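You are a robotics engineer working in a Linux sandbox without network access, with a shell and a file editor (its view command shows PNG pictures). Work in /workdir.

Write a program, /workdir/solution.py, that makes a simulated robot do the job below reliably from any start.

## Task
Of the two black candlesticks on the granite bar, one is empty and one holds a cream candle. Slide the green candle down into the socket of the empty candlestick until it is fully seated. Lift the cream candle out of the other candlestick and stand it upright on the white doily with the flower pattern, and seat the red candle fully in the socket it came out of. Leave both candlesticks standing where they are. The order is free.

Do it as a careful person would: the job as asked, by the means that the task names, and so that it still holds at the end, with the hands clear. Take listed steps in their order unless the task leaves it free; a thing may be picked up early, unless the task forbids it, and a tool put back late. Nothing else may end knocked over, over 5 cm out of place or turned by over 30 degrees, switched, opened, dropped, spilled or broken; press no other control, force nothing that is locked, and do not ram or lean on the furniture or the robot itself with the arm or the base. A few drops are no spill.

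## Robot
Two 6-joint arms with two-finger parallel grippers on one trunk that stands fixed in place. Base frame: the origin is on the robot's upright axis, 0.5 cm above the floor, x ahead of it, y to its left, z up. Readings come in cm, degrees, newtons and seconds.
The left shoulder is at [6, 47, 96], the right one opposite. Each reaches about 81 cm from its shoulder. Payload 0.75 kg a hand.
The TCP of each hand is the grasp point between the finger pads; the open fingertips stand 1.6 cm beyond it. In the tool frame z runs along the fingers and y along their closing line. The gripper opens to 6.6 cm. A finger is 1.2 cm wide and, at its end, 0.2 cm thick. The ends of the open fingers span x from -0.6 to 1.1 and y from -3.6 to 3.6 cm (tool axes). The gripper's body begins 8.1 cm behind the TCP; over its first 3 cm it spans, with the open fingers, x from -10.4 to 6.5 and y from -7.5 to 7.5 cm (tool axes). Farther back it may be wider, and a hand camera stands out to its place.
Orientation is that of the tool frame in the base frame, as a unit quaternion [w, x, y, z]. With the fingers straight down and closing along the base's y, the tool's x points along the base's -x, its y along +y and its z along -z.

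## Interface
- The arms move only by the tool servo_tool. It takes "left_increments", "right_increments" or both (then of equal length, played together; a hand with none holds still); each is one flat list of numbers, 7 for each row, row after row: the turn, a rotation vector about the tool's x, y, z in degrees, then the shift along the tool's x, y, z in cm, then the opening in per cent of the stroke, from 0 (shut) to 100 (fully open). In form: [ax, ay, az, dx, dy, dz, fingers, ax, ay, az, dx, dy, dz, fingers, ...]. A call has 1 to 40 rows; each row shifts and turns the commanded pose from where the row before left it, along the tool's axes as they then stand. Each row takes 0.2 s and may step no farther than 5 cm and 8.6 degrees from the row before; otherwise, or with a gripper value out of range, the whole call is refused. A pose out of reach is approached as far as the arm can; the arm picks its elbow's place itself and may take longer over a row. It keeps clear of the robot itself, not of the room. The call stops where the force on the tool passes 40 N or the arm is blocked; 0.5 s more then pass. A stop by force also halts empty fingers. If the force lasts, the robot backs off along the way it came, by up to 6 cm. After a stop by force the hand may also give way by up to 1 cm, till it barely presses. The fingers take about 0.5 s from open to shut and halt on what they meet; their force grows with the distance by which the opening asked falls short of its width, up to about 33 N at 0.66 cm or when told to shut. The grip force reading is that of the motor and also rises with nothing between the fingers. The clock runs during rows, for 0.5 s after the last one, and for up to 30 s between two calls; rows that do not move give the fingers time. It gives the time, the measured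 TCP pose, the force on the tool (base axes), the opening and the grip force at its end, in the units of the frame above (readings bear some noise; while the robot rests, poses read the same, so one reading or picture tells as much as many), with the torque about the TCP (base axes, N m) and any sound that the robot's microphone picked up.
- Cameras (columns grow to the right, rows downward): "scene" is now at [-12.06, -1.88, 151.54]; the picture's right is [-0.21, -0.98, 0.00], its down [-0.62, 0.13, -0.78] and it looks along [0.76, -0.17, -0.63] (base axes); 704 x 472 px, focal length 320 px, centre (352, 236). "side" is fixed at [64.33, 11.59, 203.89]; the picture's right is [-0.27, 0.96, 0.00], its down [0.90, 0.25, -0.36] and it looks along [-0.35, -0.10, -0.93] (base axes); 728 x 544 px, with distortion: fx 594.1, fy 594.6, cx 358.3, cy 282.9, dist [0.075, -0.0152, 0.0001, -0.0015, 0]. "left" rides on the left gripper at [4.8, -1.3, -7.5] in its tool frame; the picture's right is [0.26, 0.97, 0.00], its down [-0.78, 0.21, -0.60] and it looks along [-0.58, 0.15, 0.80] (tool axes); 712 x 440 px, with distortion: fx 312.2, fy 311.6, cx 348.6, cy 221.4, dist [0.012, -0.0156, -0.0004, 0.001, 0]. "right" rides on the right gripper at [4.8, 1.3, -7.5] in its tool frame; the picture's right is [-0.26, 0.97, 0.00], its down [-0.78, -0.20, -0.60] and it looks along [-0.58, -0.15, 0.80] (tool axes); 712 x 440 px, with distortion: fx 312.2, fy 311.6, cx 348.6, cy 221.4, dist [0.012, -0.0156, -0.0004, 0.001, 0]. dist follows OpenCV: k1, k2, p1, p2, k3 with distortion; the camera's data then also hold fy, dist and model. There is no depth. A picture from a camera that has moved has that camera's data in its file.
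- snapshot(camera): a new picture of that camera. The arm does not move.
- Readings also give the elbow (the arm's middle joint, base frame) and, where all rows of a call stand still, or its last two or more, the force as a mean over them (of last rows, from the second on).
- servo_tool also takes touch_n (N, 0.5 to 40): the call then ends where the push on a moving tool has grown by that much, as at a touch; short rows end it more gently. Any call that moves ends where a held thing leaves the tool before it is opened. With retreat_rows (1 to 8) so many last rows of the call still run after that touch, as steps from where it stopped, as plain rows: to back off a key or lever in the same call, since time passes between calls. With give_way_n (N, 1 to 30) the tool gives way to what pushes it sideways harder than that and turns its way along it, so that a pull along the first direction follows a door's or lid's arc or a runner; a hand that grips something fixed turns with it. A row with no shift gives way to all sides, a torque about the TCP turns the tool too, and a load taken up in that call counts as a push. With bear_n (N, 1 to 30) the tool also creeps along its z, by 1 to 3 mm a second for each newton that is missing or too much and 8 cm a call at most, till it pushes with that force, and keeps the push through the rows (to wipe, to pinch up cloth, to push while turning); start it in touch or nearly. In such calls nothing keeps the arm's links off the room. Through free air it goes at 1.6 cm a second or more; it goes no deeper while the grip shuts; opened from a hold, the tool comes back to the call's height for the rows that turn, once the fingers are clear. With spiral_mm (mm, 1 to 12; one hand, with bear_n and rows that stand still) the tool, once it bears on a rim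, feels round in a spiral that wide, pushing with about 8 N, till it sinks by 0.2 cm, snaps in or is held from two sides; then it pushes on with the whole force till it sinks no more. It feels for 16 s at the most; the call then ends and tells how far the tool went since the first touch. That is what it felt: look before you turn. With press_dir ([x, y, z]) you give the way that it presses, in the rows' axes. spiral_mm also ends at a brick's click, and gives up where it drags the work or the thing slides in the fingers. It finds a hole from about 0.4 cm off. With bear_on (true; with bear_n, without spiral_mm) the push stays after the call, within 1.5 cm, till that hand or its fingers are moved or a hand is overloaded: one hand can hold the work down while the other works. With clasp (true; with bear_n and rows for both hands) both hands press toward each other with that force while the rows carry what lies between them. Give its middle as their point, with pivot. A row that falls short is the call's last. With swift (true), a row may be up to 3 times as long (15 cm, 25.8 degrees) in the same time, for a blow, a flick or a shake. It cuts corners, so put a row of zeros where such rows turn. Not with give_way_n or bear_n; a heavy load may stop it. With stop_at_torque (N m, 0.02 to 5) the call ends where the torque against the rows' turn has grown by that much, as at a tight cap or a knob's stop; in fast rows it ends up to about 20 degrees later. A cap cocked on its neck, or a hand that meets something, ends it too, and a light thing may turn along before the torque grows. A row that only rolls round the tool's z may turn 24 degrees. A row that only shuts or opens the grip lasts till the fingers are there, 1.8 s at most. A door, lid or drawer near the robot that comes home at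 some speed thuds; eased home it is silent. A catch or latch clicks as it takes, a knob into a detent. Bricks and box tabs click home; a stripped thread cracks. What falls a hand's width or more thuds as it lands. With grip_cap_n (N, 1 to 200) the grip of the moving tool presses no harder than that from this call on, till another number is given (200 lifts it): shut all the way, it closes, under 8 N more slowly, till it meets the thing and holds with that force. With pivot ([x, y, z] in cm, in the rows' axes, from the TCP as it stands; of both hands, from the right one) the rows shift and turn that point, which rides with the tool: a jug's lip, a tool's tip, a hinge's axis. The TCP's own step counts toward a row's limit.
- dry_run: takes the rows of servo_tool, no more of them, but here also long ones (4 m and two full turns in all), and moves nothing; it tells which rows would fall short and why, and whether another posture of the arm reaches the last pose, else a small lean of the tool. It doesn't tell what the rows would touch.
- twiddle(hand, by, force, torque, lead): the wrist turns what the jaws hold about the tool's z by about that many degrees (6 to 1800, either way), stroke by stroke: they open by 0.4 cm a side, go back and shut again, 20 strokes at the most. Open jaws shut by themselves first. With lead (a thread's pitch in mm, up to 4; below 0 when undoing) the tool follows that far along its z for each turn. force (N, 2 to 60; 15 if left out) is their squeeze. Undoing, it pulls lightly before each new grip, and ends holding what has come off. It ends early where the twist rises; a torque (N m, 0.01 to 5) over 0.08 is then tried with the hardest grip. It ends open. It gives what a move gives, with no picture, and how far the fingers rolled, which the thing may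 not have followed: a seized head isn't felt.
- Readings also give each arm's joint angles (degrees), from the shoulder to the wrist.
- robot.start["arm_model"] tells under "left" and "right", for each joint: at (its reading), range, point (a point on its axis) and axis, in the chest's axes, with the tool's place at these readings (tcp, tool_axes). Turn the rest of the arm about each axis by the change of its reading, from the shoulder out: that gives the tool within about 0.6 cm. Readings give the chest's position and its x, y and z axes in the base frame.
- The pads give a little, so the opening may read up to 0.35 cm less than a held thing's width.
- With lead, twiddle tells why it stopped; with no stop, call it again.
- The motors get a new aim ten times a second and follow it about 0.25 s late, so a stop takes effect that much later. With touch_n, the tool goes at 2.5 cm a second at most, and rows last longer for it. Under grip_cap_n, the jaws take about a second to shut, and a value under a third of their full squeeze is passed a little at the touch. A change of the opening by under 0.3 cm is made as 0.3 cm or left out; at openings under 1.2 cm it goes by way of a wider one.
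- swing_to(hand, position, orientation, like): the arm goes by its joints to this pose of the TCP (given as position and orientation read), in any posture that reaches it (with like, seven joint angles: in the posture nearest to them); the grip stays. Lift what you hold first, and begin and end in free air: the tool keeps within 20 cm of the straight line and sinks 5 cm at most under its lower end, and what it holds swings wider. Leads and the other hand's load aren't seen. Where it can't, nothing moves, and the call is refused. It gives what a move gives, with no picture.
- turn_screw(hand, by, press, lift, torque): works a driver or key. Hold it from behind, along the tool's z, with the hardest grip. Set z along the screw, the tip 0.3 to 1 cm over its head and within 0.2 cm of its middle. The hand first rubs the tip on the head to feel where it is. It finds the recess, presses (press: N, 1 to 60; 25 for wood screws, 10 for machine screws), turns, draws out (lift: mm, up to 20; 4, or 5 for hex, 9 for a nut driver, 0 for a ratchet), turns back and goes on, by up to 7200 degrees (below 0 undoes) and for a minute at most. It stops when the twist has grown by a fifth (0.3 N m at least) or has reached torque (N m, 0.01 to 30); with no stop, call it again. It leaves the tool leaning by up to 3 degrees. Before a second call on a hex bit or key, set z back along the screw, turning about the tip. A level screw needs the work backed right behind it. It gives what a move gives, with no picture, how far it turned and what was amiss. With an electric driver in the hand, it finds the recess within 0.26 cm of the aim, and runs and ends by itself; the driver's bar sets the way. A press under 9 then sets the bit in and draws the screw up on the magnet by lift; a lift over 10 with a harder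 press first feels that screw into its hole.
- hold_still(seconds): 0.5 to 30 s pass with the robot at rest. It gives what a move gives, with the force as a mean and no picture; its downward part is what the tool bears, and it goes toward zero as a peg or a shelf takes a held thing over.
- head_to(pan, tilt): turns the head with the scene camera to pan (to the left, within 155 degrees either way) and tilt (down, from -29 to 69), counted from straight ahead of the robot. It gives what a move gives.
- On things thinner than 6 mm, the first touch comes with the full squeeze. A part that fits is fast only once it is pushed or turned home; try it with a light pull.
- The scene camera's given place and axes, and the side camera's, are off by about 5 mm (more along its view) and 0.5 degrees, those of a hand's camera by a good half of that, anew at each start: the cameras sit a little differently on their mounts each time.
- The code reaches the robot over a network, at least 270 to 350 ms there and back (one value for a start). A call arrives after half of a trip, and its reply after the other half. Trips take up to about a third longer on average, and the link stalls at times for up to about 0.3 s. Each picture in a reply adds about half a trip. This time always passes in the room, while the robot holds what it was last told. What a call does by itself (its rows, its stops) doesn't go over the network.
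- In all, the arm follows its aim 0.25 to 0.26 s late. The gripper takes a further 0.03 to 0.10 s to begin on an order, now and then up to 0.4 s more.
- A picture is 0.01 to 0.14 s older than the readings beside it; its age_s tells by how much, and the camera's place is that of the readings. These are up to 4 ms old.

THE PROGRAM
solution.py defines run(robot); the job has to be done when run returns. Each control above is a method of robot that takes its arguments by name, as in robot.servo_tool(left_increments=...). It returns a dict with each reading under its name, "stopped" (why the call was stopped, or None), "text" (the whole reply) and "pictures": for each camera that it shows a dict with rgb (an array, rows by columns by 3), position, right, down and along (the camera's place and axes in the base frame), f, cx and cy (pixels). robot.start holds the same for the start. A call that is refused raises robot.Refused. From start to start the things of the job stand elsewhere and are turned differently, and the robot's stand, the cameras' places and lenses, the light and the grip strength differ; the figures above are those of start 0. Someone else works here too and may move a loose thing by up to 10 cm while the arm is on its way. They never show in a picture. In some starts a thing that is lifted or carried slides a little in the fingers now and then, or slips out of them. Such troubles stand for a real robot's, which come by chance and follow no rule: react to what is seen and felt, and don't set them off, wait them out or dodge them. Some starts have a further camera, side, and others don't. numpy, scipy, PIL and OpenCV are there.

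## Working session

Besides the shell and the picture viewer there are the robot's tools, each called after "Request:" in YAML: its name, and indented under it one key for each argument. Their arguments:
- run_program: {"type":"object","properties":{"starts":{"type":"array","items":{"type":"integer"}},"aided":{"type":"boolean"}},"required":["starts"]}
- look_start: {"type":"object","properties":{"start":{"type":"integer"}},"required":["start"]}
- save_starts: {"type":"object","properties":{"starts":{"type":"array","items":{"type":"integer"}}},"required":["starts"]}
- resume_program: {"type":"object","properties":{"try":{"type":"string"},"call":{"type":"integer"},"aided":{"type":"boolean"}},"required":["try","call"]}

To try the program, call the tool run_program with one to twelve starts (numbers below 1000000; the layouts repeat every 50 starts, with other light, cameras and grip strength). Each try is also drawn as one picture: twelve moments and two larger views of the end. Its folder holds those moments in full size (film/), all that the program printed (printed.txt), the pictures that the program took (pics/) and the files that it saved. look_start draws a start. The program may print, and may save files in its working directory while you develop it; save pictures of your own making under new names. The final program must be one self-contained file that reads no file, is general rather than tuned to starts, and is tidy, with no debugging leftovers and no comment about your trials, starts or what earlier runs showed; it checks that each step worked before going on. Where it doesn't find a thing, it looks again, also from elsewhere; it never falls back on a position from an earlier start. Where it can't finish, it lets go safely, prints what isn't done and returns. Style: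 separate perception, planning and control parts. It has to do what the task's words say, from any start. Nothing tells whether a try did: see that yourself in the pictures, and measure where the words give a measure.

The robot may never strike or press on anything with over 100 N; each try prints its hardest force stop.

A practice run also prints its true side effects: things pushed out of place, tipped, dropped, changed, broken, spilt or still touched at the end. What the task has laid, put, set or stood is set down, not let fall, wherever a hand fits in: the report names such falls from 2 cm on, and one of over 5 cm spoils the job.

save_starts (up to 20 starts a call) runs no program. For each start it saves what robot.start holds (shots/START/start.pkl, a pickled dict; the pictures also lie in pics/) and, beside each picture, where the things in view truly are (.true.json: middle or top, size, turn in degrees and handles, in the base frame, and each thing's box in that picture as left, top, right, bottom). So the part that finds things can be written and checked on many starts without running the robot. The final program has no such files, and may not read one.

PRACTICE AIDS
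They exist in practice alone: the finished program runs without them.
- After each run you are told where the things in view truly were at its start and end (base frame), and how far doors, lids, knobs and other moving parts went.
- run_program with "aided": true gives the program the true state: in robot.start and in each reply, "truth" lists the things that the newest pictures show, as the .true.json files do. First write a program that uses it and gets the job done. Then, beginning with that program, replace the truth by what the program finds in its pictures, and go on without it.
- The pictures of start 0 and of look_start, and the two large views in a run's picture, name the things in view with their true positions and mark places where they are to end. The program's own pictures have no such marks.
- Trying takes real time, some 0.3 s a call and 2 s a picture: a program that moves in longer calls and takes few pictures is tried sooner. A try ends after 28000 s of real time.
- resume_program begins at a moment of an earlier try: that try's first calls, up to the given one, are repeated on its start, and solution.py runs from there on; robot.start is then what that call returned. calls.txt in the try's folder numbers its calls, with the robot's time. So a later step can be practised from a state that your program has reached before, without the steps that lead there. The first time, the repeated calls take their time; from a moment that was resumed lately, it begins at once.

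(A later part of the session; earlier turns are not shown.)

View /workdir/dev/end_a.png

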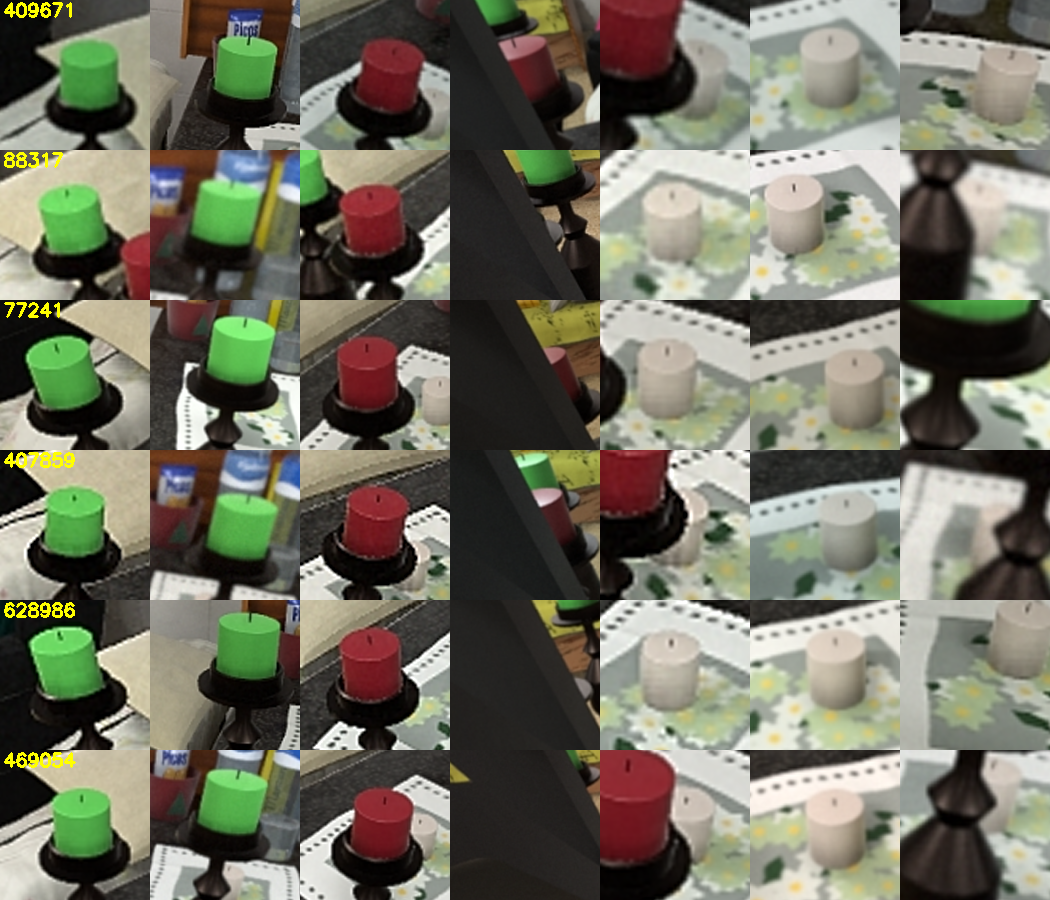

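View /workdir/dev/end_b.png

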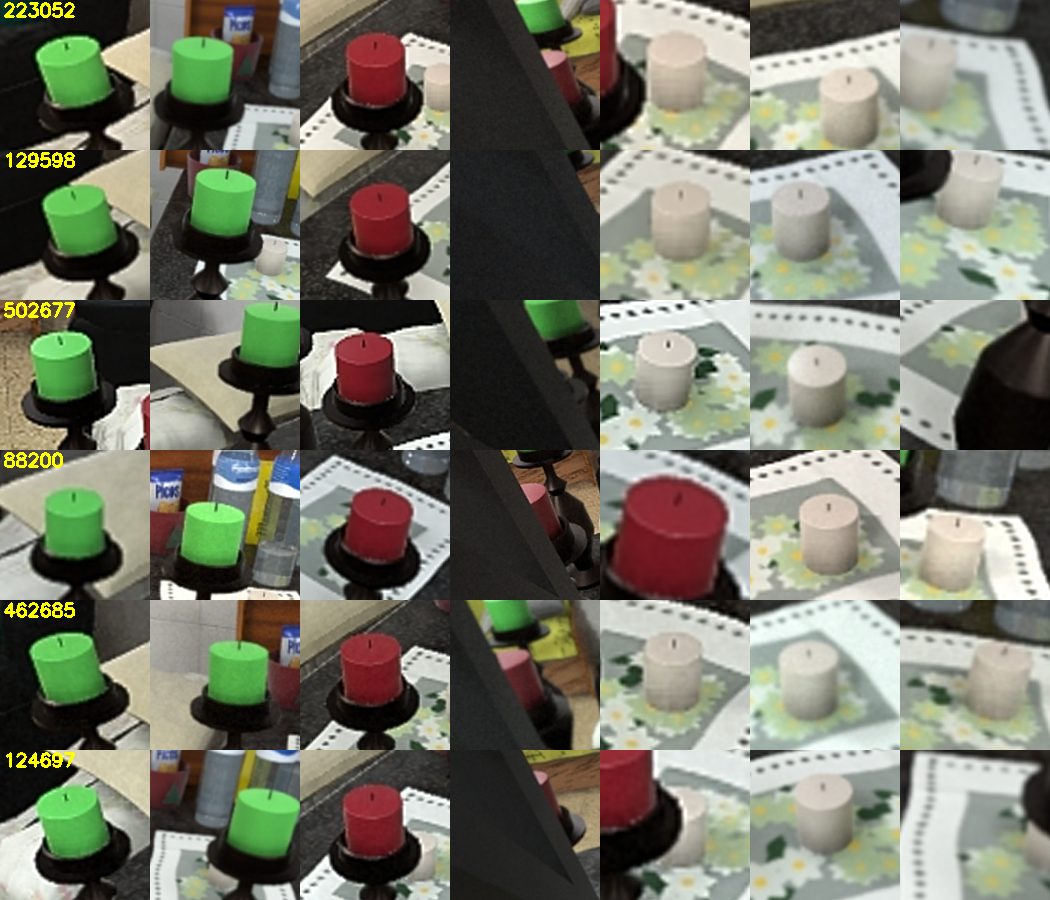

